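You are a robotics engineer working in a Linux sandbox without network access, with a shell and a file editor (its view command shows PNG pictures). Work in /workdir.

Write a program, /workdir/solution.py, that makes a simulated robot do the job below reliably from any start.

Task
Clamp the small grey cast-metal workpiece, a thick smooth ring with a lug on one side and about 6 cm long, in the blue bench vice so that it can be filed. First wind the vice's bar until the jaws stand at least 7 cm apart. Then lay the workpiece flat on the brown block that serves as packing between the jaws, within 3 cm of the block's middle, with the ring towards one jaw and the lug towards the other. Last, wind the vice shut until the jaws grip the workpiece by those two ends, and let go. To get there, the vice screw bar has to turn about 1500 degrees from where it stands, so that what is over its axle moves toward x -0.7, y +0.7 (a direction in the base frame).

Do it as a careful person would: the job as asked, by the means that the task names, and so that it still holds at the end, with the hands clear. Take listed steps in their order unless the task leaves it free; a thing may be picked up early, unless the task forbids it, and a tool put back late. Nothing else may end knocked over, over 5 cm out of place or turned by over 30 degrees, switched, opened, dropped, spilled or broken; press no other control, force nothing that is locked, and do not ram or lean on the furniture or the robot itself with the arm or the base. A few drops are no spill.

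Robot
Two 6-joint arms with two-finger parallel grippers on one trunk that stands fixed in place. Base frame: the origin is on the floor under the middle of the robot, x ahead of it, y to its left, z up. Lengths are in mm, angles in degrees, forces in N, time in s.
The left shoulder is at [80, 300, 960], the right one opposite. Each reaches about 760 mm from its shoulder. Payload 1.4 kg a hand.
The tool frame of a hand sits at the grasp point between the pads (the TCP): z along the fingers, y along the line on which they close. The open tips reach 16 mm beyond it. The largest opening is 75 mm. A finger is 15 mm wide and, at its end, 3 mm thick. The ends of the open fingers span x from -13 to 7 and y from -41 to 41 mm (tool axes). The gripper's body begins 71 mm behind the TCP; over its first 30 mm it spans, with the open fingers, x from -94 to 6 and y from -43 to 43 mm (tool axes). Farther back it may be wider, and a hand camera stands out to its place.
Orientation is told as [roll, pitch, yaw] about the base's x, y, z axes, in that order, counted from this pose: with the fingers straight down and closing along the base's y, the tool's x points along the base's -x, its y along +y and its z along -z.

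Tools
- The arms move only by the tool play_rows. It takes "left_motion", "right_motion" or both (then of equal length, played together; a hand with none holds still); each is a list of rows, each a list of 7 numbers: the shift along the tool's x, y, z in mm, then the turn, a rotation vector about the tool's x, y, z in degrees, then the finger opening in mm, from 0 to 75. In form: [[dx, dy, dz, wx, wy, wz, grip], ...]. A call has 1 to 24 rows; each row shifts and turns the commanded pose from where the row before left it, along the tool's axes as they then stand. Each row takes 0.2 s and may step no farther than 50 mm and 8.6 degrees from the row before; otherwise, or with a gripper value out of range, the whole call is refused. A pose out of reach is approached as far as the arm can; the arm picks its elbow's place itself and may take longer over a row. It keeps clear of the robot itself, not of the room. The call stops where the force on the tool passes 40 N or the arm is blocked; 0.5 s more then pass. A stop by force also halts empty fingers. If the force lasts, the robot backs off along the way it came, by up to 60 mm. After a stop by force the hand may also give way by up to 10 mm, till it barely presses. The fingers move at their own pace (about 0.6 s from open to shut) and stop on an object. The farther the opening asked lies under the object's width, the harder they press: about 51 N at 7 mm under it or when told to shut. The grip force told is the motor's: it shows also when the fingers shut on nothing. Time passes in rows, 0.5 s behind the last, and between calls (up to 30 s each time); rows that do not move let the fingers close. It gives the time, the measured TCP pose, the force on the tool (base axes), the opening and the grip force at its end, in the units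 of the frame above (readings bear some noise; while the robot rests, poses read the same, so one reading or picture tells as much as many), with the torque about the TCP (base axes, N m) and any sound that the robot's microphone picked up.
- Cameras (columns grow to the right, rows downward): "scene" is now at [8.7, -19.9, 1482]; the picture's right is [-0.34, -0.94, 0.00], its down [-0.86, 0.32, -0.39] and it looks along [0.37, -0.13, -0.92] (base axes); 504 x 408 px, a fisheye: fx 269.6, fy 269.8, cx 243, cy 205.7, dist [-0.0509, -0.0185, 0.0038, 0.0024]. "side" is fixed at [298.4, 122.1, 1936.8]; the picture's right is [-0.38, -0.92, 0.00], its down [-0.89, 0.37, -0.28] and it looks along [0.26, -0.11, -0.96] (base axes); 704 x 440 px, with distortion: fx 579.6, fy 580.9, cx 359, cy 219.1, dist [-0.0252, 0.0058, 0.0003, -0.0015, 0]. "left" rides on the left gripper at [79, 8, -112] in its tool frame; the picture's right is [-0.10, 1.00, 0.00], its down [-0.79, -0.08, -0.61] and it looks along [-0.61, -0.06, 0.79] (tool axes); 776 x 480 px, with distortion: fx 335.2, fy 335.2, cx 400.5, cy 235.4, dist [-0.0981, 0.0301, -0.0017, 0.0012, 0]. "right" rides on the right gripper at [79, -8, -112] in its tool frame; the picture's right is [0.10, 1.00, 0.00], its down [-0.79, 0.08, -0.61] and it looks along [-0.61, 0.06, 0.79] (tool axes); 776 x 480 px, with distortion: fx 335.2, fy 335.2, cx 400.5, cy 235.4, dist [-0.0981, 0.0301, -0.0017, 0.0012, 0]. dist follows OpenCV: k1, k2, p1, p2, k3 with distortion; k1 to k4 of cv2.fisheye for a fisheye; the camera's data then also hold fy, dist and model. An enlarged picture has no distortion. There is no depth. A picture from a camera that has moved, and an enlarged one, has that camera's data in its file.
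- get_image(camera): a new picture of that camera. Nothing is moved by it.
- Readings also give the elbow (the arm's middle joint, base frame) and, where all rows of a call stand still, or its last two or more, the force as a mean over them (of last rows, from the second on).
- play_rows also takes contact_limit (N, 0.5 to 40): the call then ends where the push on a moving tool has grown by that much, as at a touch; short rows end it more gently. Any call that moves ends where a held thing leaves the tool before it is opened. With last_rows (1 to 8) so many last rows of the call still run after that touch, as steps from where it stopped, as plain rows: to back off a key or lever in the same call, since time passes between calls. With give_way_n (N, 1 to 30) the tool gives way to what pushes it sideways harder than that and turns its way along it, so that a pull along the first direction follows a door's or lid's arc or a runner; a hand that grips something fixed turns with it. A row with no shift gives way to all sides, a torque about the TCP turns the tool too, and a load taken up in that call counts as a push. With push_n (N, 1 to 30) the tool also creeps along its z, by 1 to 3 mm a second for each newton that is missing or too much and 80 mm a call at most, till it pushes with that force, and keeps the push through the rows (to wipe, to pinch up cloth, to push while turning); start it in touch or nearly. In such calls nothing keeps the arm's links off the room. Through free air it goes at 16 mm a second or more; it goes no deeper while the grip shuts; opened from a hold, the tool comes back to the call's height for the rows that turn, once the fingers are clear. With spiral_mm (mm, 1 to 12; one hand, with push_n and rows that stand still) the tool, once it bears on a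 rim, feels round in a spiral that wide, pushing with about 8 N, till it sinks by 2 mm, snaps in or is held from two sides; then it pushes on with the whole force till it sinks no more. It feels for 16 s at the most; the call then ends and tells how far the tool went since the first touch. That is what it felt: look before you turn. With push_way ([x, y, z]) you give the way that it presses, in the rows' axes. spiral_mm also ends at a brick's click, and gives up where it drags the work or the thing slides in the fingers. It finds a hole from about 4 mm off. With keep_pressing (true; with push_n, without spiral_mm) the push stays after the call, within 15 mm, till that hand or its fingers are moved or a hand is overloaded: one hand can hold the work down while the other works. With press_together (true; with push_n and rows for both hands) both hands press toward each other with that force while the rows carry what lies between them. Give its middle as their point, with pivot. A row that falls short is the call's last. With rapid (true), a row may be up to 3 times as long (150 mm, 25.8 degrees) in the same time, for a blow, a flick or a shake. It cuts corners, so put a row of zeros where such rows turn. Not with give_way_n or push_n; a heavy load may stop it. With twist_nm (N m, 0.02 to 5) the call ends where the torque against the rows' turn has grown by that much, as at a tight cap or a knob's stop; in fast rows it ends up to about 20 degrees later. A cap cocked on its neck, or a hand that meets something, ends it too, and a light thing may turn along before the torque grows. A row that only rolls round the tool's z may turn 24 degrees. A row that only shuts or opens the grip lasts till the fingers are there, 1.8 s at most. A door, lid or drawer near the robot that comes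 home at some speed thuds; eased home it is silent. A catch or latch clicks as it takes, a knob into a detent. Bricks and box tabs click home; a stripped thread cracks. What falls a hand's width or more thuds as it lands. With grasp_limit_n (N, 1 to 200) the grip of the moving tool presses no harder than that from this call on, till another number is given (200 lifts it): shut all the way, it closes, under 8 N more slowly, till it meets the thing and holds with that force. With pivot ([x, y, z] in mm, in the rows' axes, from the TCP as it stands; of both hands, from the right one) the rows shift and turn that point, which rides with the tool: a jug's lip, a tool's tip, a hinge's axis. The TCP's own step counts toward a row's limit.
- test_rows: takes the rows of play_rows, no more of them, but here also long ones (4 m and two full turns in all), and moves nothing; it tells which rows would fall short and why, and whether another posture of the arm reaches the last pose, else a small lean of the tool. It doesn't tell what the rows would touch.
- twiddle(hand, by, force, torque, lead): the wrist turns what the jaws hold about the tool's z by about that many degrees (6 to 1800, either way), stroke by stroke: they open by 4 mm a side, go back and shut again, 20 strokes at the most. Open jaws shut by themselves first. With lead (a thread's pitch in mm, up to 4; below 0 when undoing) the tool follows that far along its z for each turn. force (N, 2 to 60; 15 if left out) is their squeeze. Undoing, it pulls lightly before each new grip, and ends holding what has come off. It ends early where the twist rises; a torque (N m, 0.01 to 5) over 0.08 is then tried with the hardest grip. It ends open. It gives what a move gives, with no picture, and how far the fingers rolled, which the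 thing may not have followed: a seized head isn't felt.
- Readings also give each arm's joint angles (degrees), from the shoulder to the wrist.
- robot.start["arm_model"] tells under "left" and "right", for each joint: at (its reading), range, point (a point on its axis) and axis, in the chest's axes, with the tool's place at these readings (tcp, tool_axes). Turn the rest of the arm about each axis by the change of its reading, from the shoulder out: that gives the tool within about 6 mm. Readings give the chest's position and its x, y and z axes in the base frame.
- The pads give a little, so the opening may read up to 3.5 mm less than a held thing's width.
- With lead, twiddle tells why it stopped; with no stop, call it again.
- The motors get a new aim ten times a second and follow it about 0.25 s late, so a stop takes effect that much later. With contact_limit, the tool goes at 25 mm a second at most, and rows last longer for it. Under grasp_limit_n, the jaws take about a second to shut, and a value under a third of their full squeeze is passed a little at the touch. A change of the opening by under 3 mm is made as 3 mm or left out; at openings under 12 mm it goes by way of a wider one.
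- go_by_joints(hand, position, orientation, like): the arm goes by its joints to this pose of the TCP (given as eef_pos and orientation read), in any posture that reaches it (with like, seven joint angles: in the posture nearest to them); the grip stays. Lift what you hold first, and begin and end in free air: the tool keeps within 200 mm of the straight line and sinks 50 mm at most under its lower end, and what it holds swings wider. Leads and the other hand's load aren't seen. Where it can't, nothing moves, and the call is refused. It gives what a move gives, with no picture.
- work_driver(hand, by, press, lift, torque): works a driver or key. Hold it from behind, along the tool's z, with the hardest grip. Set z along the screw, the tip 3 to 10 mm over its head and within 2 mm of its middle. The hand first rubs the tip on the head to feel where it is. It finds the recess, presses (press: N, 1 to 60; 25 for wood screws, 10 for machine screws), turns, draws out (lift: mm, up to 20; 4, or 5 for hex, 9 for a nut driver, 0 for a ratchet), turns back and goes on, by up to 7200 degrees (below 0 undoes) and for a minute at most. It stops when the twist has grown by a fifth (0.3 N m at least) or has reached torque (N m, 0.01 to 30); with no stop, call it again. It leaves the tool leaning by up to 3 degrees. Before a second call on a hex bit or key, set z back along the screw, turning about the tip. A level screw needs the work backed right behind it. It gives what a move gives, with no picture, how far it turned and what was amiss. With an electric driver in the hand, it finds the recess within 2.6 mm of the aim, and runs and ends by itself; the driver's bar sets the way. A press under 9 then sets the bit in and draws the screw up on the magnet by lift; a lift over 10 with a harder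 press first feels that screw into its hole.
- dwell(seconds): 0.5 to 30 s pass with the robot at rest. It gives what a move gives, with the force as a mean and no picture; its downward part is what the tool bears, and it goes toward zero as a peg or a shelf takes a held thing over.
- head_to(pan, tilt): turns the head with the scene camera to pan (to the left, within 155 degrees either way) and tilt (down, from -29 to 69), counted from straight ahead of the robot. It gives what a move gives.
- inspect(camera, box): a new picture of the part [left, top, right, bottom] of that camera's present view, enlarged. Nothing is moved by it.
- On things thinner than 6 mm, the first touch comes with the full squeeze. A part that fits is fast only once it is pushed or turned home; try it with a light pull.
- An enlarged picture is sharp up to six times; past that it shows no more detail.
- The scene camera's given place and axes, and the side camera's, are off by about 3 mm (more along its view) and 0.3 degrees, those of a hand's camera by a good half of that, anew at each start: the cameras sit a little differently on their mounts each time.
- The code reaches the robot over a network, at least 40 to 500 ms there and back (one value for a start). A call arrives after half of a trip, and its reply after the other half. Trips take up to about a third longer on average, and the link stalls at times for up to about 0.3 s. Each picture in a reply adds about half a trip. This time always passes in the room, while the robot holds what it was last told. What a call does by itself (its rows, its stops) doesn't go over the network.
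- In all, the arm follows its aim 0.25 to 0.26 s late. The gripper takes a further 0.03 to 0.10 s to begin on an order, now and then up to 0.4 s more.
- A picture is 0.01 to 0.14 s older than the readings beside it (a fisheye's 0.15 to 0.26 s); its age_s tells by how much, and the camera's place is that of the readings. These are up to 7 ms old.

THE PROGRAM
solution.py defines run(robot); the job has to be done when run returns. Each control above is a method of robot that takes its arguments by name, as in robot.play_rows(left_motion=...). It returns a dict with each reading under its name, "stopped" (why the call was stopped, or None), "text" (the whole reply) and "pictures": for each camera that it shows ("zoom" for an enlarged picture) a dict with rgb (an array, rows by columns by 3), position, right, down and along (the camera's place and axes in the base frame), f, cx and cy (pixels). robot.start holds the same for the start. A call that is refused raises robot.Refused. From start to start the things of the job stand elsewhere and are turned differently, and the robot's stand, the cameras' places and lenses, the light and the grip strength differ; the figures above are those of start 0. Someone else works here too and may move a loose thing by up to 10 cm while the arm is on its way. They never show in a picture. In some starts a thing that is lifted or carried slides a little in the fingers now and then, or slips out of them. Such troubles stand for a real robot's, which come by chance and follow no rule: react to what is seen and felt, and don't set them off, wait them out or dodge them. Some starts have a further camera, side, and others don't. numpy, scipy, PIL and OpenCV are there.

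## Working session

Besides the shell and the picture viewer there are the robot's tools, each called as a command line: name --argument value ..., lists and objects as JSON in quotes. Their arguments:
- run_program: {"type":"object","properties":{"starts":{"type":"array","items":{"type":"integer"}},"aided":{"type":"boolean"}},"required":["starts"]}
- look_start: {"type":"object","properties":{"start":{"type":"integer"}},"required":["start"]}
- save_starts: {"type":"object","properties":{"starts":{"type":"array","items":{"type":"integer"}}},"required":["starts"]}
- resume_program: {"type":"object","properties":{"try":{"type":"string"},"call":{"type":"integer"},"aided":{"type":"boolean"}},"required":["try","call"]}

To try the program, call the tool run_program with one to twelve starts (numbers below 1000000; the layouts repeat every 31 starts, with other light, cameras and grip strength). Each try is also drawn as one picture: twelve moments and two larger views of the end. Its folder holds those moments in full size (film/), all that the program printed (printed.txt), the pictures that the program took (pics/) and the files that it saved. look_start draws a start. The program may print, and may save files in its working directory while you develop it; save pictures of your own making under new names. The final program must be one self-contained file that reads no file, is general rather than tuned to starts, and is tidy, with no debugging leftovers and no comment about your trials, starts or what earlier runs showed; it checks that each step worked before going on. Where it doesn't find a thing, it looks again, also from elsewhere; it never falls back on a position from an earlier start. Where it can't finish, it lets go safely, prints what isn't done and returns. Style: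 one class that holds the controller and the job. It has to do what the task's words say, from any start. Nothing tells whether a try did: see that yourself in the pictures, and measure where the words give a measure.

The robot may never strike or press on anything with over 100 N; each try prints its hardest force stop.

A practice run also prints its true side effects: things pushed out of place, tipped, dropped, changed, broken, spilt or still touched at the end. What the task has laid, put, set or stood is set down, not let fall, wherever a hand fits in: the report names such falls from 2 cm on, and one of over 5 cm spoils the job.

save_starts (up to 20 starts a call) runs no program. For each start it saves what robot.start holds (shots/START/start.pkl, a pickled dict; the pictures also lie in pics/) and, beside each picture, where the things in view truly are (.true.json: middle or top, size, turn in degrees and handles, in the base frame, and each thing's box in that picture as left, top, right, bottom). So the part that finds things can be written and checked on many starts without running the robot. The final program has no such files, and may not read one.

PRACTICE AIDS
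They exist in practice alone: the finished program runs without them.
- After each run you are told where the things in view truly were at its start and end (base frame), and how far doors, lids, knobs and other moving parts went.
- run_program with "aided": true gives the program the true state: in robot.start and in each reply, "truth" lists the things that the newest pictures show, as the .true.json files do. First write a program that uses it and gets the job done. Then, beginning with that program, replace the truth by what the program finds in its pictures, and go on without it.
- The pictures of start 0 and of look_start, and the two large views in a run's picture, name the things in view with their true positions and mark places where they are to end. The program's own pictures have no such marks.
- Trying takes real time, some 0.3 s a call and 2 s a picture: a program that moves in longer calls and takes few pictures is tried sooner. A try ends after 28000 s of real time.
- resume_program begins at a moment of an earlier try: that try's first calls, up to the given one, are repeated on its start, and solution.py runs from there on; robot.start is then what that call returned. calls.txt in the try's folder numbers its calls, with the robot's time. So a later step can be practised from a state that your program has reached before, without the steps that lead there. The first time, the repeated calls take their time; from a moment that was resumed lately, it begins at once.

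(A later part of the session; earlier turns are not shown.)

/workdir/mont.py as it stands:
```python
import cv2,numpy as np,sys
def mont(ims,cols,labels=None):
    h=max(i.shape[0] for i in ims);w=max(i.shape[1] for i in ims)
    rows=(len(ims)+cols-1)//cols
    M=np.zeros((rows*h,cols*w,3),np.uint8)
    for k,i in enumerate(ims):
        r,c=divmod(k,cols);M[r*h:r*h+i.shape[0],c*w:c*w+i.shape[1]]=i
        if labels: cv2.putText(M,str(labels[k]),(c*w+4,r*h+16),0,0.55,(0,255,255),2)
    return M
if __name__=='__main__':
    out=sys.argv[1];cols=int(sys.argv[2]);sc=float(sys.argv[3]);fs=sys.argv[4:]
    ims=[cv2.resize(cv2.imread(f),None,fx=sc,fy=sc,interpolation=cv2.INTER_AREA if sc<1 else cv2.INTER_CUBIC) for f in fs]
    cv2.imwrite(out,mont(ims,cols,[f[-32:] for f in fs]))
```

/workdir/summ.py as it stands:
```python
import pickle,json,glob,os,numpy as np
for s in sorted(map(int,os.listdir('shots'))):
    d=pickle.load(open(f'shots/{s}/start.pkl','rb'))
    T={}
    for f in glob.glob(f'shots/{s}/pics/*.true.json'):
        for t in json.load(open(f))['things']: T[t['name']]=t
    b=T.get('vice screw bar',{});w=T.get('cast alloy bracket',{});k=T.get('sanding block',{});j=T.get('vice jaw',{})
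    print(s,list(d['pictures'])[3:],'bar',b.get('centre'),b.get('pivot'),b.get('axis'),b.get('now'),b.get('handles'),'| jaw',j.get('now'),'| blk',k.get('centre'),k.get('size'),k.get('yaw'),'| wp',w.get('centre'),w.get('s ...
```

```bash
cd /workdir && cat dev/job.py && cat dev/off.py
```

```text
# --------------------------------------------------------------------------------------- job

class ViceJob:
    """The controller and the job."""

    def __init__(self, robot):
        self.robot = robot
        self.reading = robot.start
        chest = np.array(robot.start["chest position"])
        self.mount = {hand: chest + (60.0, -300.0 * MIRROR[hand], 0.0) for hand in HANDS}
        self.aim = {hand: self.read_joints(hand) for hand in HANDS}
        self.lag = {hand: np.zeros(6) for hand in HANDS}
        self.opening = {hand: OPEN for hand in HANDS}
        self.home = {hand: PARKED.copy() for hand in HANDS}
        # What the readings miss: an offset for each joint and a shift of the arm's mount.
        self.error = {hand: np.zeros(9) for hand in HANDS}
        self.doubt = {hand: variances(1, 1, 1, 2.5, 2.5, 2.5, 4, 4, 4) for hand in HANDS}
        self.sighted_at = {hand: PARKED for hand in HANDS}
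        self.scene = None
        self.vice = np.eye(4)
        self.scene_to_vice = np.eye(4)
        self.gap = 0.0
        self.bar = 0.0
        self.clutter = []

    # ---------------------------------------------------------------------------- the arms

    def read_joints(self, hand):
        angles = np.array(self.reading[hand + "_joint angles"])[[0, 1, 3, 4, 5, 6]] - (0, 0, 0, 0, 90, 0)
        return angles * (MIRROR[hand], 1, 1, 1, MIRROR[hand], MIRROR[hand])

    def joints(self, hand):
        return self.read_joints(hand) + self.error[hand][:6]

    def target(self, hand):
        """The true joints at which the arm was last told to be."""
        return self.aim[hand] - self.lag[hand] + self.error[hand][:6]

    def mount_pose(self, hand):
        return inverse(self.vice) @ shift(self.mount[hand] + self.error[hand][6:])

    def tool(self, hand, joints=None):
        return self.mount_pose(hand) @ forward(self.joints(hand) if joints is None else joints)

    def solve(self, hand, poses):
        return backward(inverse(self.mount_pose(hand)) @ poses)

    def room_in_joints(self, hand, joints):
        return np.minimum(joint_room(joints), joint_room(joints - self.error[hand][:6]) + 2.0)

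    def move(self, hand, path, speed=40.0, opening=None, rest=0, **limits):
        """Go through these true joint postures at no more than speed mm a row; gives why it stopped, if it did."""
        if opening is not None:
            self.opening[hand] = float(opening)
        aims = np.vstack([self.aim[hand], np.atleast_2d(path) - self.error[hand][:6] + self.lag[hand]])
        aims[1:] = np.clip(aims[1:], JOINT_LOW - (0, 0, 3, 0, 0, 0), JOINT_HIGH)
        aims = self.paced(aims, speed)
        aims = np.vstack([aims] + [aims[-1]] * rest)
        poses = forward(aims)
        steps = six_of(inverse(poses[:-1]) @ poses[1:])
        for first in range(0, len(steps), 24):
            rows = [[*step.tolist(), self.opening[hand]] for step in steps[first:first + 24]]
            self.reading = self.robot.play_rows(**{hand + "_motion": rows}, **limits)
            self.aim[hand] = aims[first + len(rows)]
            if self.reading["stopped"]:
                self.aim[hand], self.lag[hand] = self.read_joints(hand), np.zeros(6)
                return self.reading["stopped"]
        return None

    @staticmethod
    def paced(postures, speed):
        """The same path in even steps, each of which fits into one row."""
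        fine = np.vstack([postures[:1]] + [np.linspace(start, end, int(np.abs(end - start).max()) + 2)[1:]
                                           for start, end in zip(postures, postures[1:])])
        poses = forward(fine)
        steps = six_of(inverse(poses[:-1]) @ poses[1:])
        effort = np.max([np.linalg.norm(steps[:, :3], axis=1) / speed, np.linalg.norm(steps[:, 3:], axis=1) / 8.0,
                         np.abs(np.diff(fine, axis=0)).max(1) / 10.0], axis=0)
        spent = np.concatenate([[0.0], np.cumsum(effort + 1e-9)])
        marks = np.linspace(0.0, spent[-1], int(spent[-1]) + 2)
        return np.stack([np.interp(marks, spent, joint) for joint in fine.T], axis=1)

    def settle(self, hand, tolerance=1.5, tries=3):
        """Lean the command so that the soft arm comes to rest where it was told."""
        target = self.target(hand)
        for _ in range(tries):
            miss = six_of(inverse(forward(target)) @ forward(self.joints(hand)))
            if np.linalg.norm(miss[:3]) < tolerance:
                break
            self.lag[hand] = self.lag[hand] + 0.8 * (target - self.joints(hand))
            self.move(hand, target)

    def slide(self, hand, pose, speed=15.0, **options):
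        """Take the tool straight to this pose in the vice frame."""
        return self.move(hand, self.solve(hand, straight(self.tool(hand, self.target(hand)), pose)), speed, **options)

    def set_opening(self, hand, opening, **limits):
        self.move(hand, self.target(hand), opening=opening, rest=1, **limits)

    def surroundings(self):
        """All that a travelling hand keeps away from, with room for low things on the bench and tall ones beside it."""
        swept = cylinder(BAR_HALF + 3, -6, 6, count=12)[:, ::-1] + hub_at(self.gap)
        blocks = [corners((BENCH_EDGE, 900), (-190, 1500), (-900, 25)), swept,
                  corners((60, 900), (-1000, -190), (-900, 135)), corners((330, 900), (-1000, 1500), (0, 320))]
        return vice_pieces(self.gap) + [solid(points, "wood", "room") for points in blocks] + self.trunk()

    def trunk(self):
        height = self.mount["left"][2]
        blocks = [corners((-120, 115), (-380, 380), (0, height - 60)), corners((-120, 10), (-60, 60), (0, height + 600))]
        return placed([solid(points, "steel", "robot") for points in blocks], inverse(self.vice))

    def body_balls(self, hand, joints, opening):
        """Middles in the vice frame and radii of balls that make up the hand and the forearm."""
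        balls = hand_balls(hand, opening)
        elbow, wrist, _ = arm_points(joints)
        arm = np.stack([elbow + part * (wrist - elbow) for part in (0.0, 0.25, 0.5, 0.75, 1.0)], axis=-2)
        middles = np.concatenate([apply(forward(joints), balls[:, :3]), arm], axis=-2)
        return apply(self.mount_pose(hand), middles), np.concatenate([balls[:, 3], np.full(5, 42.0)])

    def clearance(self, hand, joints, opening, pieces):
        middles, radii = self.body_balls(hand, joints, opening)
        return (distance_to(pieces, middles) - radii).min(-1)

    def route(self, hand, goal):
        """The shortest clear way through the joints to this posture, over raised and folded postures if need be."""
        pieces, opening = self.surroundings(), self.opening[hand]
        stops = [self.target(hand), goal]
        for end in stops[:2]:
            stops += [end - (0, up, 0, 0, 0, 0) for up in (8, 20, 35)] + [np.append(end[0], PARKED[1:])]
            stops += [self.solve(hand, self.tool(hand, end) @ shift((0.0, 0.0, -back))) for back in (40, 90)]
        stops = stops[:2] + [stop for stop in stops[2:] if joint_room(stop) > 0]
        ends = np.array(stops[:2])
        room_at_ends = self.clearance(hand, ends, opening, pieces)

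        def crowding(leg):
            from_ends = np.linalg.norm(forward(leg)[:, None, :3, 3] - forward(ends)[:, :3, 3], axis=2)
            needed = np.minimum((room_at_ends - 3.0 + 0.15 * from_ends).min(1), 30.0)
            return max((needed - self.clearance(hand, leg, opening, pieces)).max(), 0.0)

        queue, done = [(0.0, True, [0])], set()
        while True:
            cost, checked, way = heapq.heappop(queue)
            if way[-1] in done:
                continue
            if not checked:
                penalty = 100.0 * crowding(np.linspace(stops[way[-2]], stops[way[-1]], 24))
                heapq.heappush(queue, (cost + penalty, True, way))
            elif way[-1] == 1:
                if cost > 2000.0:
                    raise RuntimeError(f"the {hand} arm has no clear way")
                return np.array([stops[stop] for stop in way[1:]])
            else:
                done.add(way[-1])
                for stop in set(range(len(stops))) - done:
                    length = np.abs(stops[stop] - stops[way[-1]]).max() + 3.0
                    heapq.heappush(queue, (cost + length, False, way + [stop]))

    def travel(self, hand, goal, speed=45.0):
        """Go to this posture by a clear way."""
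        way = self.route(hand, goal)
        start = self.target(hand) + self.lag[hand]
        self.lag[hand] = np.zeros(6)
        stopped = self.move(hand, np.vstack([start, way]), speed)
        if stopped:
            raise RuntimeError(f"the {hand} arm was stopped on its way: {stopped}")

    def park(self, hand):
        self.travel(hand, self.home[hand])

    def fold_arms(self):
        """From the start, straight up and then back, out of the scene camera's way."""
        for hand in HANDS:
            start = self.tool(hand)
            self.home[hand][0] = self.joints(hand)[0]
            lift = self.solve(hand, straight(start, shift((0.0, 0.0, 80.0)) @ start))
            self.move(hand, np.vstack([lift, self.home[hand]]))

    # ------------------------------------------------------------------------------- looking

    def turn_head(self, pan, tilt):
        self.reading = self.robot.head_to(pan=float(pan), tilt=float(np.clip(tilt, 0.0, 68.0)))
        self.scene = view_of(self.robot.get_image(camera="scene")["pictures"]["scene"])

    def enlarge(self, pixel, half):
        """An enlarged view about this pixel of the scene camera, with the arms marked as hiding what is behind them."""
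        size = np.array(self.scene["hidden"].shape[::-1])
        pixel = np.clip(pixel, half, size - half - 1)
        box = [int(value) for value in (*(pixel - half), *(pixel + half))]
        view = view_of(self.robot.inspect(camera="scene", box=box)["pictures"]["zoom"])
        back = inverse(camera_pose(view)) @ self.vice
        for hand in HANDS:
            middles, radii = self.body_balls(hand, self.joints(hand), self.opening[hand])
            hulls = [apply(self.tool(hand), hull) for hull in hand_hulls(self.opening[hand])]
            hulls += [middle + radius * np.vstack([circle(1.0, 8), np.eye(3), -np.eye(3)])
                      for middle, radius in zip(middles, radii) if radius > 0]
            hide(view, [apply(back, hull) for hull in hulls], 0.008)
        return view

    def look_at(self, point, half):
        """An enlarged view of what lies within half mm of this point, and the camera's pose in the vice frame."""
        local = apply(inverse(self.scene_to_vice @ camera_pose(self.scene)), [point])[0]
        pixels = np.clip(self.scene["f"] * half / np.linalg.norm(local), len(self.scene["hidden"][0]) / 12, 150)
        view = self.enlarge(project(self.scene, local), pixels)
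        return view, self.scene_to_vice @ camera_pose(view)

    def adopt_vice(self, view, camera, gap):
        self.scene_to_vice, self.gap = camera @ inverse(camera_pose(view)), gap
        seen = inverse(self.scene_to_vice)
        self.vice = flat_pose(*apply(seen, [(0, 0, 70)])[0] - (0, 0, 70), heading(seen[:3, 0]))

    def find_vice(self):
        for pan, tilt in ((8, 45), (35, 40), (-25, 40), (8, 25), (70, 45), (-60, 45)):
            self.turn_head(pan, tilt)
            for pixel in vice_candidates(self.scene):
                view = self.enlarge(pixel, 0.22 * self.scene["f"])
                camera, gap, found = search_vice(view)
                if found > 0.62:
                    self.adopt_vice(view, camera, gap)
                    sight = apply(self.vice, [(60.0, 110.0, 40.0)])[0] - self.scene["position"]
                    self.turn_head(heading(sight), np.degrees(np.arcsin(-unit(sight)[2])))
                    self.clear_the_view()
                    view, camera = self.look_at((0.0, 0.0, 65.0), 150.0)
                    fits = [fit_vice(view, camera, gap + wider, None, True) for wider in (-5.0, 0.0, 5.0)]
                    camera, gap, found = max(fits, key=lambda fit: fit[2])
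                    if found > 0.62:
                        self.adopt_vice(view, camera, gap)
                        self.bar = find_bar(view, camera, gap)[0]
                        return
        raise RuntimeError("the vice was not found")

    def clear_the_view(self):
        """Swing the parked arms outward till they hide neither the vice nor the bench beside it."""
        eye = apply(inverse(self.vice), [self.scene["position"]])
        watched = np.vstack([corners((0, 350), (-100, 400), (0,)), corners((-170,), (-90, 90), (-30, 130))])
        cone = [solid(np.vstack([eye, watched]), "wood", "sight")]
        for hand in HANDS:
            homes = self.home[hand] + np.outer(np.arange(0, 81, 10), (-MIRROR[hand], 0, 0, 0, 0, 0))
            homes = homes[np.abs(homes[:, 0]) <= max(80, abs(homes[0, 0]))]
            free = np.minimum(self.clearance(hand, homes, OPEN, cone), 10.0)
            if free.argmax() > 0:
                self.home[hand] = homes[free.argmax()]
                self.park(hand)

    def measure_vice(self):
        """Look at the jaws' opening and the bar's angle again."""
        view, camera = self.look_at((-15.0, 0.0, 65.0), 150.0)
        fits = [fit_vice(view, camera, gap, None, False) for gap in self.gap + np.arange(-9.0, 9.1, 4.5)]
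        if max(fit[2] for fit in fits) < 0.65:
            fits += [fit_vice(view, camera, gap, None, False) for gap in np.arange(44.0, 83.0, 4.0)]
        camera, gap, found = max(fits, key=lambda fit: fit[2])
        if found < 0.5:
            raise RuntimeError("the vice's opening could not be measured")
        self.gap, self.bar = gap, find_bar(view, camera, gap)[0]

    def hand_view(self, hand):
        """A picture of the hand's camera with the fingers marked, and the camera's pose in the tool frame."""
        view = view_of(self.robot.get_image(camera=hand)["pictures"][hand])
        rotation = Rotation.from_euler("xyz", self.reading[hand + "_orientation"], degrees=True).as_matrix()
        on_tool = inverse(frame(rotation @ turn_about(1, 180.0), self.reading[hand + "_eef_pos"])) @ camera_pose(view)
        hide(view, [apply(inverse(on_tool), hull) for hull in hand_hulls(self.reading[hand + "_finger_gap"])], 0.03)
        return view, on_tool

    def camera_model(self, hand, on_tool):
        """The hand camera's pose in the vice frame, and how it moves with each of the arm's errors."""
        def pose(error):
            mount = inverse(self.vice) @ shift(self.mount[hand] + error[6:])
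            return mount @ forward(self.read_joints(hand) + error[:6]) @ on_tool
        camera = pose(self.error[hand])
        slope = [six_of(inverse(camera) @ pose(self.error[hand] + 0.01 * axis)) / 0.01 for axis in np.eye(9)]
        return camera, np.array(slope).T

    def correct_errors(self, hand, slope, miss, information):
        """Kalman step on the arm's errors, given the camera's measured miss and the information on it."""
        information = np.linalg.solve(np.eye(6) + information @ variances(0.5, 0.5, 0.5, 0.1, 0.1, 0.1), information)
        self.doubt[hand] = np.linalg.inv(np.linalg.inv(self.doubt[hand]) + slope.T @ information @ slope)
        self.error[hand] = self.error[hand] + self.doubt[hand] @ slope.T @ information @ miss

    def sight_vice(self, hand, view=None):
        """Learn from the hand's camera where the hand truly is; tells whether the vice was seen well enough."""
        view, on_tool = view or self.hand_view(hand)
        moved = min(np.linalg.norm(self.read_joints(hand) - self.sighted_at[hand]) / 60.0, 1.0)
        self.doubt[hand] = self.doubt[hand] + moved * variances(0.1, 0.2, 0.2, 0.5, 0.5, 0.5, 1.5, 1.5, 1.5)
        self.sighted_at[hand] = self.read_joints(hand)
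        camera, slope = self.camera_model(hand, on_tool)
        seen, information, found = fit_hand_camera(view, camera, slope @ self.doubt[hand] @ slope.T,
                                                   vice_pieces(self.gap, self.bar) + BENCH)
        if found > 0.55:
            self.correct_errors(hand, slope, six_of(inverse(camera) @ seen), information)
        return found > 0.55

    # ------------------------------------------------------------------------------- winding

    @staticmethod
    def crank_poses(rotation, angles, gaps, back=0.0):
        """Tool poses with the shut fingertips through the bar's plane, at these angles about the screw."""
        angles, gaps = np.broadcast_arrays(np.atleast_1d(angles), gaps)
        spot = hub_at(0.0) + np.outer(gaps + back, (-1.0, 0.0, 0.0)) + CRANK_RADIUS * direction(90.0 - angles)[:, (2, 0, 1)]
        return frame(rotation, spot - rotation @ CRANK_POINT)

    def plan_crank(self):
        """The hand, and its fixed turn in the vice frame, that goes round the screw with the most room."""
        angles, gaps = corners(np.arange(0, 360, 30), (48.0, 80.0)).T
        others, best = BENCH + self.trunk(), (0.0, None, None)
        for hand, azimuth, tilt, roll in itertools.product(HANDS, range(-30, 31, 10), range(60, 101, 10), range(-90, 91, 15)):
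            rotation = hand_turn(azimuth, tilt, roll)
            poses = self.crank_poses(rotation, angles, gaps)
            joints = self.solve(hand, np.vstack([poses, self.crank_poses(rotation, angles, gaps, CRANK_STANDOFF)]))
            score = min(joint_room(joints).min() / 12.0, joint_room(joints - (0, 0, 15, 0, 0, 0)).min() / 5.0,
                        (90.0 - np.abs(joints[:, 4]).max()) / 25.0, 1.2)
            if score > best[0]:
                middles, radii = self.body_balls(hand, joints[:len(poses)], 0.0)
                shank = np.linalg.norm(middles[0] - apply(poses[0], [CRANK_POINT]), axis=1) > 42.0
                before_bar = hub_at(0.0)[0] - gaps[:, None] - middles[..., 0] - radii
                room = min((distance_to(vice_pieces(0.0)[len(FIXED_HALF):], middles + np.outer(gaps, (1, 0, 0))[:, None])
                            - radii).min(), (distance_to(others, middles) - radii).min(), before_bar[:, shank].min())
                score = min(score, room / 16.0) + 0.1 * rotation[0, 2] - 0.1
                if score > best[0]:
                    best = (score, hand, rotation)
        if best[1] is None:
            raise RuntimeError("neither hand can go round the vice's screw")
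        return best[1:]
import sys,time;sys.path.insert(0,'/workdir/dev')
exec(open('/workdir/dev/core.py').read()+open('/workdir/dev/job.py').read())
from vis import truth,vice_T,mont,pickle
from types import SimpleNamespace
def wp_T(tr):
    t=[t for t in tr if t['name']=='cast alloy bracket'][0]
    return flat_pose(*t['centre'][:2],t['foot_top_z'][0],t['yaw']+180)@shift((-10,0,0))
def offline(s):
    j=ViceJob(SimpleNamespace(start=pickle.load(open(f'/workdir/shots/{s}/start.pkl','rb'))))
    j.vice=vice_T(truth(s));j.gap=50.;j.bar=30.
    for h in HANDS: j.aim[h]=PARKED.copy()
    return j
```

```bash
cd /workdir && sed -n 335,385p dev/core.py && cat dev/vis.py | head -60 && python3 summ.py | head -50
```

```text
        nearest[hit], which[hit] = enter[hit], number
    return (nearest - 1) * np.linalg.norm(rays, axis=1), which


def pick(edges, keep):
    return {name: values[keep] for name, values in edges.items()}


def joined(*sets):
    return {name: np.concatenate([edges[name] for edges in sets]) for name in sets[0]}


def outline(pieces, eye, step=2.5):
    """Visible points on the pieces' outlines, with normals that point to the less blue side."""
    points, normals, owners = [], [], []
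    for number, piece in enumerate(pieces):
        front = piece["faces"][:, :3] @ eye + piece["faces"][:, 3] > 0
        edges = piece["edges"][front[piece["edges"][:, 2]] != front[piece["edges"][:, 3]]]
        start, way = piece["points"][edges[:, 0]], np.diff(piece["points"][edges[:, :2]], axis=1)[:, 0]
        normal = unit(np.cross(way, start - eye))
        normal *= np.sign(((start - piece["points"].mean(0)) * normal).sum(1))[:, None]
        counts = (np.linalg.norm(way, axis=1) / step + 0.7).astype(int)
        edge = np.repeat(np.arange(len(edges)), counts)
        part = (np.arange(len(edge)) - (np.cumsum(counts) - counts)[edge] + 0.5) / counts[edge]
        points.append(start[edge] + part[:, None] * way[edge] + normal[edge] * piece["rounding"])
        normals.append(normal[edge])
        owners.append(np.full(len(edge), number))
    points, normals, owners = np.vstack(points), np.vstack(normals), np.concatenate(owners)
    rounding = np.array([piece["rounding"] for piece in pieces])[owners]
    inner = first_hit(pieces, eye, points - normals)[1]
    depth, outer = first_hit(pieces, eye, points + normals * (1.0 + 0.45 * rounding[:, None]))
    ranks = {"blue": 2, "cast": 1, "steel": 0, "wood": 0, "cork": -1}
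    blueness = np.array([ranks[piece["stuff"]] for piece in pieces] + [0])
    sign = np.sign(blueness[owners] - blueness[outer])
    edges = dict(point=points, normal=normals * sign[:, None], layer=np.zeros(len(points), int),
                 part=np.array([piece["part"] for piece in pieces])[owners])
    return pick(edges, (inner == owners) & (depth > -3 - rounding) & (sign != 0))


def workpiece_edges(pose, eye, others=()):
    """The workpiece's outline, and the rims of its bright top faces with normals to the darker side."""
    own = placed(WORKPIECE, pose)
    pieces = own + list(others)
    edges = outline(pieces, eye, 1.5)
    sets = [pick(edges, np.isin(edges["part"], ("ring", "lug", "ears")))]
    for part, x, z, radius, sense in (("ring", 0, 17.6, HOLE_RADIUS, -1), ("ring", 0, 17.2, RING_RADIUS, 1),
                                      ("lug", 35, 11.8, 2.6, -1), ("lug", 35, 11.4, 6.0, 1)):
        spokes = circle(1.0, int(4 * radius))
        points = apply(pose, spokes * radius + (x, 0, z))
        normals = sense * spokes @ pose[:3, :3].T
        sight = unit(points - eye)
import sys;sys.path.insert(0,'/workdir/dev');sys.path.insert(0,'/workdir')
from kin import *
from mv import project
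from mont import mont
from scipy.spatial import ConvexHull
import pickle,json,glob
def cam_pose(pic):
    U,_,V=np.linalg.svd(np.array([pic['right'],pic['down'],pic['along']]).T)
    return T_(U@V,pic['position'])
def ap(T,P): return np.asarray(P,float)@T[:3,:3].T+T[:3,3]
def proj(pic,X):
    z=np.maximum(X[:,2],1e-3);x=X[:,0]/z;y=X[:,1]/z;r2=x*x+y*y;d=pic.get('dist')
    if pic.get('model')=='fisheye':
        r=np.sqrt(r2)+1e-12;th=np.arctan(r);k=th*(1+d[0]*th**2+d[1]*th**4+d[2]*th**6+d[3]*th**8)/r;x,y=x*k,y*k
    elif d is not None:
        r2=np.minimum(r2,4);k=1+d[0]*r2+d[1]*r2**2+d[4]*r2**3
        x,y=x*k+2*d[2]*x*y+d[3]*(r2+2*x*x),y*k+d[2]*(r2+2*y*y)+2*d[3]*x*y
    return np.c_[pic['f']*x+pic['cx'],pic.get('fy',pic['f'])*y+pic['cy']]
def box(x,y,z): return np.array([(a,b,c) for a in x for b in y for c in z],float)
def prism(xz,w): return np.array([(a,s*w,c) for a,c in xz for s in(-1,1)],float)
def circ(r,n=24): a=np.arange(n)*2*np.pi/n;return np.c_[np.cos(a),np.sin(a)]*r
def solid(V,mat,r=0.):
    H=ConvexHull(V);E=[]
    for f,(s,nb) in enumerate(zip(H.simplices,H.neighbors)):
        for k,g in enumerate(nb):
            if f<g and H.equations[f,:3]@H.equations[g,:3]<0.9999: E.append([*np.delete(s,k),f,g])
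    return dict(V=V,eq=H.equations,planes=np.unique(H.equations.round(5),axis=0)-[0,0,0,r],E=np.array(E),mat=mat,r=r)
def cast(parts,o,D):
    best=np.full(len(D),np.inf);idx=np.full(len(D),-1)
    for i,p in enumerate(parts):
        den=D@p['planes'][:,:3].T;den[np.abs(den)<1e-9]=1e-9;t=-(p['planes'][:,:3]@o+p['planes'][:,3])/den
        a=np.where(den<0,t,-np.inf).max(1);b=np.where(den>0,t,np.inf).min(1)
        hit=(a<b)&(a>0)&(a<best);best[hit]=a[hit];idx[hit]=i
    return best,idx
def outline(parts,o,step=3.,alledges=False):
    S=[]
    for i,p in enumerate(parts):
        fr=p['eq'][:,:3]@o+p['eq'][:,3]>0;E=p['E'];mid=p['V'].mean(0)
        for a,b,f,g in E[fr[E[:,2]]!=fr[E[:,3]]]:
            A,B=p['V'][a],p['V'][b];L=np.linalg.norm(B-A);n=int(L/step+0.7)
            N=np.cross(B-A,A-o);N/=np.linalg.norm(N);N*=np.sign(N@(A-mid))
            for t in (np.arange(n)+.5)/max(n,1): S.append([i,a,b,t,*(A+t*(B-A)+N*p['r']),*N])
    S=np.array(S);X=S[:,4:7];N=S[:,7:10];own=S[:,0].astype(int);rr=np.array([p['r'] for p in parts])[own,None]
    ti,ii=cast(parts,o,X-N*1.0-o);to,io=cast(parts,o,X+N*(1.0+.45*rr)-o)
    mats=np.array([p['mat'] for p in parts]+['none']);dist=np.linalg.norm(X-o,axis=1)
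    ok=(ii==own)&((to-1)*dist>-3-rr[:,0])
    return dict(own=own[ok],a=S[ok,1].astype(int),b=S[ok,2].astype(int),t=S[ok,3],X=X[ok],N=N[ok],inn=mats[own[ok]],out=mats[io[ok]])
def feats(rgb):
    f=cv2.GaussianBlur(rgb.astype(np.float32),(0,0),0.8);s=f.sum(2)+30
    return np.dstack([(f[...,2]-f[...,0])/s,f[...,2]-f[...,0],s])
def sample(F,U):
    return cv2.remap(F,U[...,0].astype(np.float32),U[...,1].astype(np.float32),cv2.INTER_LINEAR,borderMode=cv2.BORDER_REPLICATE)
DIM=dict(pt=6,pw=75,pz0=94,pz1=122,jt=16,jw=75,jz0=94,jz1=121,bw=36,mx0=6,mx1=56,mz0=30,mz1=66,mx2=40,mz2=96,mx3=34,mz3=121,
  fx0=6,fx1=84,fz1=72,fx2=40,fx3=32,fz3=121,fw=40,bx0=-28,bx1=94,bby=80,bz=14,br=18,hub=13,hx=82,barx=72,barr=4.5,barl=84,az=46,kx=-25,kl=31,kw=55,kz0=62,kz1=92,r=2.5,kr=3)
def vice_pts(d,gap,ang):
    r=d['r'];P=[]
    def mv(V): return V*[-1,1,1]-[gap,0,0]
    pl=box((0,d['pt']),(-d['pw'],d['pw']),(d['pz0'],d['pz1']))
    jw=box((d['pt'],d['pt']+d['jt']-r),(-d['jw']+r,d['jw']-r),(d['jz0']+r,d['jz1']-r))
    P+=[(pl,'steel',0),(mv(pl),'steel',0),(jw+[r*.999,0,0]*(jw[:,:1]<d['pt']+1),'blue',r),(mv(jw+[r*.999,0,0]*(jw[:,:1]<d['pt']+1)),'blue',r)]
0 ['side'] bar [562.0, -32.0, 914.0] [573.0, -21.0, 914.0] [-0.71, -0.71, 0.0] 3000.0 [[561.0, -33.0, 914.0]] | jaw 50.0 | blk [631.0, 37.0, 945.0] [110.0, 62.0, 30.0] -45.0 | wp [704.0, 238.0, 877.0] [62.0, 34.0, 18.0] 139.0 | [305.8, 300.1, 884.5] [397.6, -297.8, 884.3] [-20.0, 67.0] [0.1, -0.2, 960.0]
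1 ['side'] bar [425.0, -70.0, 914.0] [441.0, -70.0, 914.0] [-1.0, 0.0, 0.0] 3000.0 [[423.0, -70.0, 914.0]] | jaw 50.0 | blk [522.0, -70.0, 945.0] [110.0, 62.0, 30.0] -90.0 | wp [577.0, 62.0, 877.0] [62.0, 34.0, 18.0] 106.0 | [398.3, 303.0, 885.8] [396.9, -302.5, 884.4] [12.3, 62.1] [-0.0, -0.0, 960.0]
2 ['side'] bar [392.0, 4.0, 914.0] [404.0, -8.0, 914.0] [-0.71, 0.71, 0.0] 3000.0 [[391.0, 5.0, 914.0]] | jaw 50.0 | blk [461.0, -65.0, 945.0] [110.0, 62.0, 30.0] -135.0 | wp [654.0, -133.0, 877.0] [62.0, 34.0, 18.0] -100.0 | [397.7, 300.4, 887.8] [397.9, -299.1, 886.4] [-14.7, 37.6] [0.0, -0.1, 960.1]
3 ['side'] bar [425.0, -120.0, 914.0] [441.0, -120.0, 914.0] [-1.0, 0.0, 0.0] 3000.0 [[423.0, -120.0, 914.0]] | jaw 50.0 | blk [522.0, -120.0, 945.0] [110.0, 62.0, 30.0] -90.0 | wp [612.0, -1.0, 877.0] [62.0, 34.0, 18.0] 167.0 | [396.8, 299.5, 885.6] [398.1, -302.5, 884.5] [-14.0, 41.0] [-0.1, 0.0, 960.1]
4 ['side'] bar [475.0, -70.0, 914.0] [491.0, -70.0, 914.0] [-1.0, 0.0, 0.0] 3000.0 [[473.0, -70.0, 914.0]] | jaw 50.0 | blk [572.0, -70.0, 945.0] [110.0, 62.0, 30.0] -90.0 | wp [806.0, 86.0, 877.0] [62.0, 34.0, 18.0] 48.0 | [397.2, 300.6, 885.0] [397.0, -300.5, 884.6] [12.6, 47.0] [-0.1, -0.1, 960.2]
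5 ['side'] bar [525.0, -70.0, 914.0] [541.0, -70.0, 914.0] [-1.0, 0.0, 0.0] 3000.0 [[523.0, -70.0, 914.0]] | jaw 50.0 | blk [622.0, -70.0, 945.0] [110.0, 62.0, 30.0] -90.0 | wp [818.0, 130.0, 877.0] [62.0, 34.0, 18.0] 62.0 | [398.1, 301.5, 885.1] [396.4, -297.8, 884.2] [-3.5, 55.2] [0.1, -0.2, 960.3]
6 ['side'] bar [475.0, -120.0, 914.0] [491.0, -120.0, 914.0] [-1.0, 0.0, 0.0] 3000.0 [[473.0, -120.0, 914.0]] | jaw 50.0 | blk [572.0, -120.0, 945.0] [110.0, 62.0, 30.0] -90.0 | wp [632.0, 50.0, 877.0] [62.0, 34.0, 18.0] 88.0 | [398.0, 300.8, 886.2] [397.7, -302.8, 884.5] [-2.5, 28.1] [0.1, 0.0, 960.1]
7 ['side'] bar [562.0, -32.0, 914.0] [573.0, -21.0, 914.0] [-0.71, -0.71, 0.0] 3000.0 [[561.0, -33.0, 914.0]] | jaw 50.0 | blk [631.0, 37.0, 945.0] [110.0, 62.0, 30.0] -45.0 | wp [700.0, 226.0, 877.0] [62.0, 34.0, 18.0] -124.0 | [306.6, 300.1, 884.9] [396.5, -301.4, 884.2] [-22.6, 51.4] [-0.3, 0.1, 959.9]
8 ['side'] bar [475.0, -70.0, 914.0] [491.0, -70.0, 914.0] [-1.0, 0.0, 0.0] 3000.0 [[473.0, -70.0, 914.0]] | jaw 50.0 | blk [572.0, -70.0, 945.0] [110.0, 62.0, 30.0] -90.0 | wp [703.0, 119.0, 877.0] [62.0, 34.0, 18.0] 89.0 | [397.0, 302.4, 884.8] [397.2, -302.8, 884.3] [-20.5, 68.8] [-0.1, -0.0, 960.0]
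9 ['side'] bar [475.0, -70.0, 914.0] [491.0, -70.0, 914.0] [-1.0, 0.0, 0.0] 3000.0 [[473.0, -70.0, 914.0]] | jaw 50.0 | blk [572.0, -70.0, 945.0] [110.0, 62.0, 30.0] -90.0 | wp [659.0, 79.0, 877.0] [62.0, 34.0, 18.0] 33.0 | [398.2, 300.1, 886.0] [397.3, -303.0, 884.3] [11.6, 62.0] [0.0, 0.0, 960.1]
10 ['side'] bar [475.0, -120.0, 914.0] [491.0, -120.0, 914.0] [-1.0, 0.0, 0.0] 3000.0 [[473.0, -120.0, 914.0]] | jaw 50.0 | blk [572.0, -120.0, 945.0] [110.0, 62.0, 30.0] -90.0 | wp [648.0, 72.0, 877.0] [62.0, 34.0, 18.0] 7.0 | [397.7, 297.6, 885.6] [397.6, -302.7, 884.6] [-27.9, 68.8] [-0.1, 0.1, 960.0]
11 ['side'] bar [475.0, -70.0, 914.0] [491.0, -70.0, 914.0] [-1.0, 0.0, 0.0] 3000.0 [[473.0, -70.0, 914.0]] | jaw 50.0 | blk [572.0, -70.0, 945.0] [110.0, 62.0, 30.0] -90.0 | wp [670.0, 81.0, 877.0] [62.0, 34.0, 18.0] -158.0 | [397.0, 299.9, 885.4] [398.3, -297.0, 884.1] [-24.8, 39.4] [0.1, 0.0, 960.1]
12 ['side'] bar [425.0, -170.0, 914.0] [441.0, -170.0, 914.0] [-1.0, 0.0, 0.0] 3000.0 [[423.0, -170.0, 914.0]] | jaw 50.0 | blk [522.0, -170.0, 945.0] [110.0, 62.0, 30.0] -90.0 | wp [614.0, -27.0, 877.0] [62.0, 34.0, 18.0] 26.0 | [396.6, 299.6, 887.6] [396.9, -299.3, 886.8] [7.2, 52.4] [0.1, 0.1, 959.9]
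13 ['side'] bar [421.0, 251.0, 914.0] [432.0, 262.0, 914.0] [-0.71, -0.71, 0.0] 3000.0 [[419.0, 250.0, 914.0]] | jaw 50.0 | blk [489.0, 320.0, 945.0] [110.0, 62.0, 30.0] -45.0 | wp [477.0, 557.0, 877.0] [62.0, 34.0, 18.0] 104.0 | [161.1, 539.4, 875.5] [395.0, -298.4, 884.6] [25.0, 27.9] [-0.1, -0.0, 960.0]
14 ['side'] bar [425.0, -70.0, 914.0] [441.0, -70.0, 914.0] [-1.0, 0.0, 0.0] 3000.0 [[423.0, -70.0, 914.0]] | jaw 50.0 | blk [522.0, -70.0, 945.0] [110.0, 62.0, 30.0] -90.0 | wp [682.0, 100.0, 877.0] [62.0, 34.0, 18.0] -56.0 | [396.7, 302.7, 885.6] [397.4, -302.3, 884.2] [-2.5, 66.8] [-0.1, 0.1, 959.9]
15 ['side'] bar [421.0, 180.0, 914.0] [432.0, 192.0, 914.0] [-0.71, -0.71, 0.0] 3000.0 [[419.0, 179.0, 914.0]] | jaw 50.0 | blk [489.0, 249.0, 945.0] [110.0, 62.0, 30.0] -45.0 | wp [536.0, 477.0, 877.0] [62.0, 34.0, 18.0] 97.0 | [307.8, 302.4, 884.4] [397.6, -299.6, 884.3] [18.0, 31.3] [-0.1, -0.3, 960.0]
16 ['side'] bar [475.0, -170.0, 914.0] [491.0, -170.0, 914.0] [-1.0, 0.0, 0.0] 3000.0 [[473.0, -170.0, 914.0]] | jaw 50.0 | blk [572.0, -170.0, 945.0] [110.0, 62.0, 30.0] -90.0 | wp [715.0, 73.0, 877.0] [62.0, 34.0, 18.0] -89.0 | [393.6, 300.0, 892.0] [397.9, -301.7, 884.5] [-30.9, 41.5] [0.0, -0.0, 960.1]
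17 ['side'] bar [633.0, -103.0, 914.0] [644.0, -91.0, 914.0] [-0.71, -0.71, 0.0] 3000.0 [[631.0, -104.0, 914.0]] | jaw 50.0 | blk [701.0, -34.0, 945.0] [110.0, 62.0, 30.0] -45.0 | wp [755.0, 211.0, 877.0] [62.0, 34.0, 18.0] -7.0 | [398.4, 299.4, 891.8] [400.3, -300.4, 889.2] [2.3, 26.0] [0.1, 0.1, 960.0]
18 ['side'] bar [525.0, -70.0, 914.0] [541.0, -70.0, 914.0] [-1.0, 0.0, 0.0] 3000.0 [[523.0, -70.0, 914.0]] | jaw 50.0 | blk [622.0, -70.0, 945.0] [110.0, 62.0, 30.0] -90.0 | wp [751.0, 131.0, 877.0] [62.0, 34.0, 18.0] -178.0 | [392.8, 298.8, 890.2] [393.7, -303.0, 884.4] [12.8, 57.8] [0.1, 0.2, 960.0]
19 ['side'] bar [421.0, 180.0, 914.0] [432.0, 192.0, 914.0] [-0.71, -0.71, 0.0] 3000.0 [[419.0, 179.0, 914.0]] | jaw 50.0 | blk [489.0, 249.0, 945.0] [110.0, 62.0, 30.0] -45.0 | wp [527.0, 523.0, 877.0] [62.0, 34.0, 18.0] 26.0 | [308.4, 297.9, 885.4] [397.2, -302.3, 884.3] [14.0, 54.0] [0.0, -0.0, 959.9]
20 ['side'] bar [475.0, -170.0, 914.0] [491.0, -170.0, 914.0] [-1.0, 0.0, 0.0] 3000.0 [[473.0, -170.0, 914.0]] | jaw 50.0 | blk [572.0, -170.0, 945.0] [110.0, 62.0, 30.0] -90.0 | wp [634.0, -49.0, 877.0] [62.0, 34.0, 18.0] 65.0 | [394.8, 302.6, 889.5] [395.6, -299.7, 884.5] [-2.7, 65.8] [-0.1, 0.2, 960.0]
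21 ['side'] bar [425.0, -120.0, 914.0] [441.0, -120.0, 914.0] [-1.0, 0.0, 0.0] 3000.0 [[423.0, -120.0, 914.0]] | jaw 50.0 | blk [522.0, -120.0, 945.0] [110.0, 62.0, 30.0] -90.0 | wp [717.0, 89.0, 877.0] [62.0, 34.0, 18.0] 79.0 | [393.5, 298.0, 889.8] [396.7, -301.9, 884.2] [9.0, 49.2] [-0.2, 0.1, 960.1]
22 ['side'] bar [425.0, -120.0, 914.0] [441.0, -120.0, 914.0] [-1.0, 0.0, 0.0] 3000.0 [[423.0, -120.0, 914.0]] | jaw 50.0 | blk [522.0, -120.0, 945.0] [110.0, 62.0, 30.0] -90.0 | wp [626.0, 15.0, 877.0] [62.0, 34.0, 18.0] -39.0 | [397.4, 299.0, 885.0] [394.0, -300.0, 884.3] [-17.4, 67.1] [-0.0, -0.0, 960.0]
23 ['side'] bar [475.0, -20.0, 914.0] [491.0, -20.0, 914.0] [-1.0, 0.0, 0.0] 3000.0 [[473.0, -20.0, 914.0]] | jaw 50.0 | blk [572.0, -20.0, 945.0] [110.0, 62.0, 30.0] -90.0 | wp [705.0, 87.0, 877.0] [62.0, 34.0, 18.0] -155.0 | [397.7, 301.3, 885.7] [397.6, -300.6, 884.7] [-25.5, 32.4] [0.0, -0.1, 960.1]
24 ['side'] bar [633.0, -103.0, 914.0] [644.0, -91.0, 914.0] [-0.71, -0.71, 0.0] 3000.0 [[631.0, -104.0, 914.0]] | jaw 50.0 | blk [701.0, -34.0, 945.0] [110.0, 62.0, 30.0] -45.0 | wp [702.0, 147.0, 877.0] [62.0, 34.0, 18.0] 68.0 | [306.5, 300.0, 884.6] [395.7, -302.6, 884.4] [19.5, 56.5] [-0.0, 0.1, 959.9]
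25 ['side'] bar [475.0, -70.0, 914.0] [491.0, -70.0, 914.0] [-1.0, 0.0, 0.0] 3000.0 [[473.0, -70.0, 914.0]] | jaw 50.0 | blk [572.0, -70.0, 945.0] [110.0, 62.0, 30.0] -90.0 | wp [749.0, 144.0, 877.0] [62.0, 34.0, 18.0] 156.0 | [394.2, 303.6, 885.6] [398.1, -297.7, 884.4] [12.2, 46.0] [0.1, -0.0, 960.1]
26 ['side'] bar [475.0, -120.0, 914.0] [491.0, -120.0, 914.0] [-1.0, 0.0, 0.0] 3000.0 [[473.0, -120.0, 914.0]] | jaw 50.0 | blk [572.0, -120.0, 945.0] [110.0, 62.0, 30.0] -90.0 | wp [720.0, 126.0, 877.0] [62.0, 34.0, 18.0] 160.0 | [398.4, 302.7, 885.6] [397.6, -303.0, 884.1] [-4.1, 66.8] [0.2, -0.0, 960.1]
27 ['side'] bar [525.0, -120.0, 914.0] [541.0, -120.0, 914.0] [-1.0, 0.0, 0.0] 3000.0 [[523.0, -120.0, 914.0]] | jaw 50.0 | blk [622.0, -120.0, 945.0] [110.0, 62.0, 30.0] -90.0 | wp [695.0, 25.0, 877.0] [62.0, 34.0, 18.0] 37.0 | [398.2, 298.4, 885.9] [393.9, -301.9, 884.6] [-16.7, 62.0] [0.0, -0.1, 959.9]
28 ['side'] bar [392.0, 4.0, 914.0] [404.0, -8.0, 914.0] [-0.71, 0.71, 0.0] 3000.0 [[391.0, 5.0, 914.0]] | jaw 50.0 | blk [461.0, -65.0, 945.0] [110.0, 62.0, 30.0] -135.0 | wp [684.0, -92.0, 877.0] [62.0, 34.0, 18.0] 180.0 | [395.8, 297.6, 887.2] [396.9, -298.8, 886.3] [-35.9, 68.8] [-0.0, -0.1, 959.9]
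29 ['side'] bar [475.0, -70.0, 914.0] [491.0, -70.0, 914.0] [-1.0, 0.0, 0.0] 3000.0 [[473.0, -70.0, 914.0]] | jaw 50.0 | blk [572.0, -70.0, 945.0] [110.0, 62.0, 30.0] -90.0 | wp [763.0, 177.0, 877.0] [62.0, 34.0, 18.0] 172.0 | [397.3, 299.8, 885.1] [396.4, -302.7, 884.2] [12.4, 34.5] [-0.0, 0.0, 960.0]
30 ['side'] bar [475.0, -170.0, 914.0] [491.0, -170.0, 914.0] [-1.0, 0.0, 0.0] 3000.0 [[473.0, -170.0, 914.0]] | jaw 50.0 | blk [572.0, -170.0, 945.0] [110.0, 62.0, 30.0] -90.0 | wp [674.0, -27.0, 877.0] [62.0, 34.0, 18.0] -93.0 | [395.6, 297.4, 888.8] [396.9, -300.5, 884.3] [7.0, 36.3] [-0.1, -0.1, 960.0]
31 ['side'] bar [562.0, -32.0, 914.0] [573.0, -21.0, 914.0] [-0.71, -0.71, 0.0] 3000.0 [[561.0, -33.0, 914.0]] | jaw 50.0 | blk [631.0, 37.0, 945.0] [110.0, 62.0, 30.0] -45.0 | wp [704.0, 238.0, 877.0] [62.0, 34.0, 18.0] 139.0 | [306.2, 300.4, 884.8] [397.4, -302.7, 884.4] [-9.6, 58.4] [0.1, 0.2, 959.9]
32 ['side'] bar [425.0, -70.0, 914.0] [441.0, -70.0, 914.0] [-1.0, 0.0, 0.0] 3000.0 [[423.0, -70.0, 914.0]] | jaw 50.0 | blk [522.0, -70.0, 945.0] [110.0, 62.0, 30.0] -90.0 | wp [577.0, 62.0, 877.0] [62.0, 34.0, 18.0] 106.0 | [398.3, 297.9, 884.9] [397.1, -302.4, 884.6] [29.1, 50.9] [-0.0, 0.0, 960.0]
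33 ['side'] bar [392.0, 4.0, 914.0] [404.0, -8.0, 914.0] [-0.71, 0.71, 0.0] 3000.0 [[391.0, 5.0, 914.0]] | jaw 50.0 | blk [461.0, -65.0, 945.0] [110.0, 62.0, 30.0] -135.0 | wp [654.0, -133.0, 877.0] [62.0, 34.0, 18.0] -100.0 | [397.6, 300.3, 887.7] [397.9, -298.9, 886.5] [-36.2, 40.5] [0.0, -0.2, 959.9]
34 ['side'] bar [425.0, -120.0, 914.0] [441.0, -120.0, 914.0] [-1.0, 0.0, 0.0] 3000.0 [[423.0, -120.0, 914.0]] | jaw 50.0 | blk [522.0, -120.0, 945.0] [110.0, 62.0, 30.0] -90.0 | wp [612.0, -1.0, 877.0] [62.0, 34.0, 18.0] 167.0 | [396.7, 297.7, 885.0] [398.0, -302.3, 884.5] [0.1, 68.8] [0.0, -0.1, 960.1]
35 ['side'] bar [475.0, -70.0, 914.0] [491.0, -70.0, 914.0] [-1.0, 0.0, 0.0] 3000.0 [[473.0, -70.0, 914.0]] | jaw 50.0 | blk [572.0, -70.0, 945.0] [110.0, 62.0, 30.0] -90.0 | wp [806.0, 86.0, 877.0] [62.0, 34.0, 18.0] 48.0 | [397.1, 300.6, 884.8] [396.8, -300.4, 884.6] [-6.9, 58.3] [0.1, 0.0, 960.2]
36 ['side'] bar [525.0, -70.0, 914.0] [541.0, -70.0, 914.0] [-1.0, 0.0, 0.0] 3000.0 [[523.0, -70.0, 914.0]] | jaw 50.0 | blk [622.0, -70.0, 945.0] [110.0, 62.0, 30.0] -90.0 | wp [818.0, 130.0, 877.0] [62.0, 34.0, 18.0] 62.0 | [397.8, 299.9, 885.0] [396.8, -300.1, 884.7] [-15.7, 30.5] [-0.0, 0.1, 960.0]
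37 ['side'] bar [475.0, -120.0, 914.0] [491.0, -120.0, 914.0] [-1.0, 0.0, 0.0] 3000.0 [[473.0, -120.0, 914.0]] | jaw 50.0 | blk [572.0, -120.0, 945.0] [110.0, 62.0, 30.0] -90.0 | wp [632.0, 50.0, 877.0] [62.0, 34.0, 18.0] 88.0 | [397.3, 297.4, 885.4] [397.4, -302.1, 884.5] [2.8, 62.8] [0.0, 0.1, 959.8]
38 ['side'] bar [562.0, -32.0, 914.0] [573.0, -21.0, 914.0] [-0.71, -0.71, 0.0] 3000.0 [[561.0, -33.0, 914.0]] | jaw 50.0 | blk [631.0, 37.0, 945.0] [110.0, 62.0, 30.0] -45.0 | wp [700.0, 226.0, 877.0] [62.0, 34.0, 18.0] -124.0 | [306.7, 299.9, 885.3] [396.2, -302.6, 884.3] [14.6, 45.2] [0.0, -0.2, 960.1]
39 ['side'] bar [475.0, -70.0, 914.0] [491.0, -70.0, 914.0] [-1.0, 0.0, 0.0] 3000.0 [[473.0, -70.0, 914.0]] | jaw 50.0 | blk [572.0, -70.0, 945.0] [110.0, 62.0, 30.0] -90.0 | wp [703.0, 119.0, 877.0] [62.0, 34.0, 18.0] 89.0 | [396.7, 300.1, 884.6] [397.2, -301.0, 884.1] [-31.1, 59.5] [0.0, -0.1, 960.0]
```

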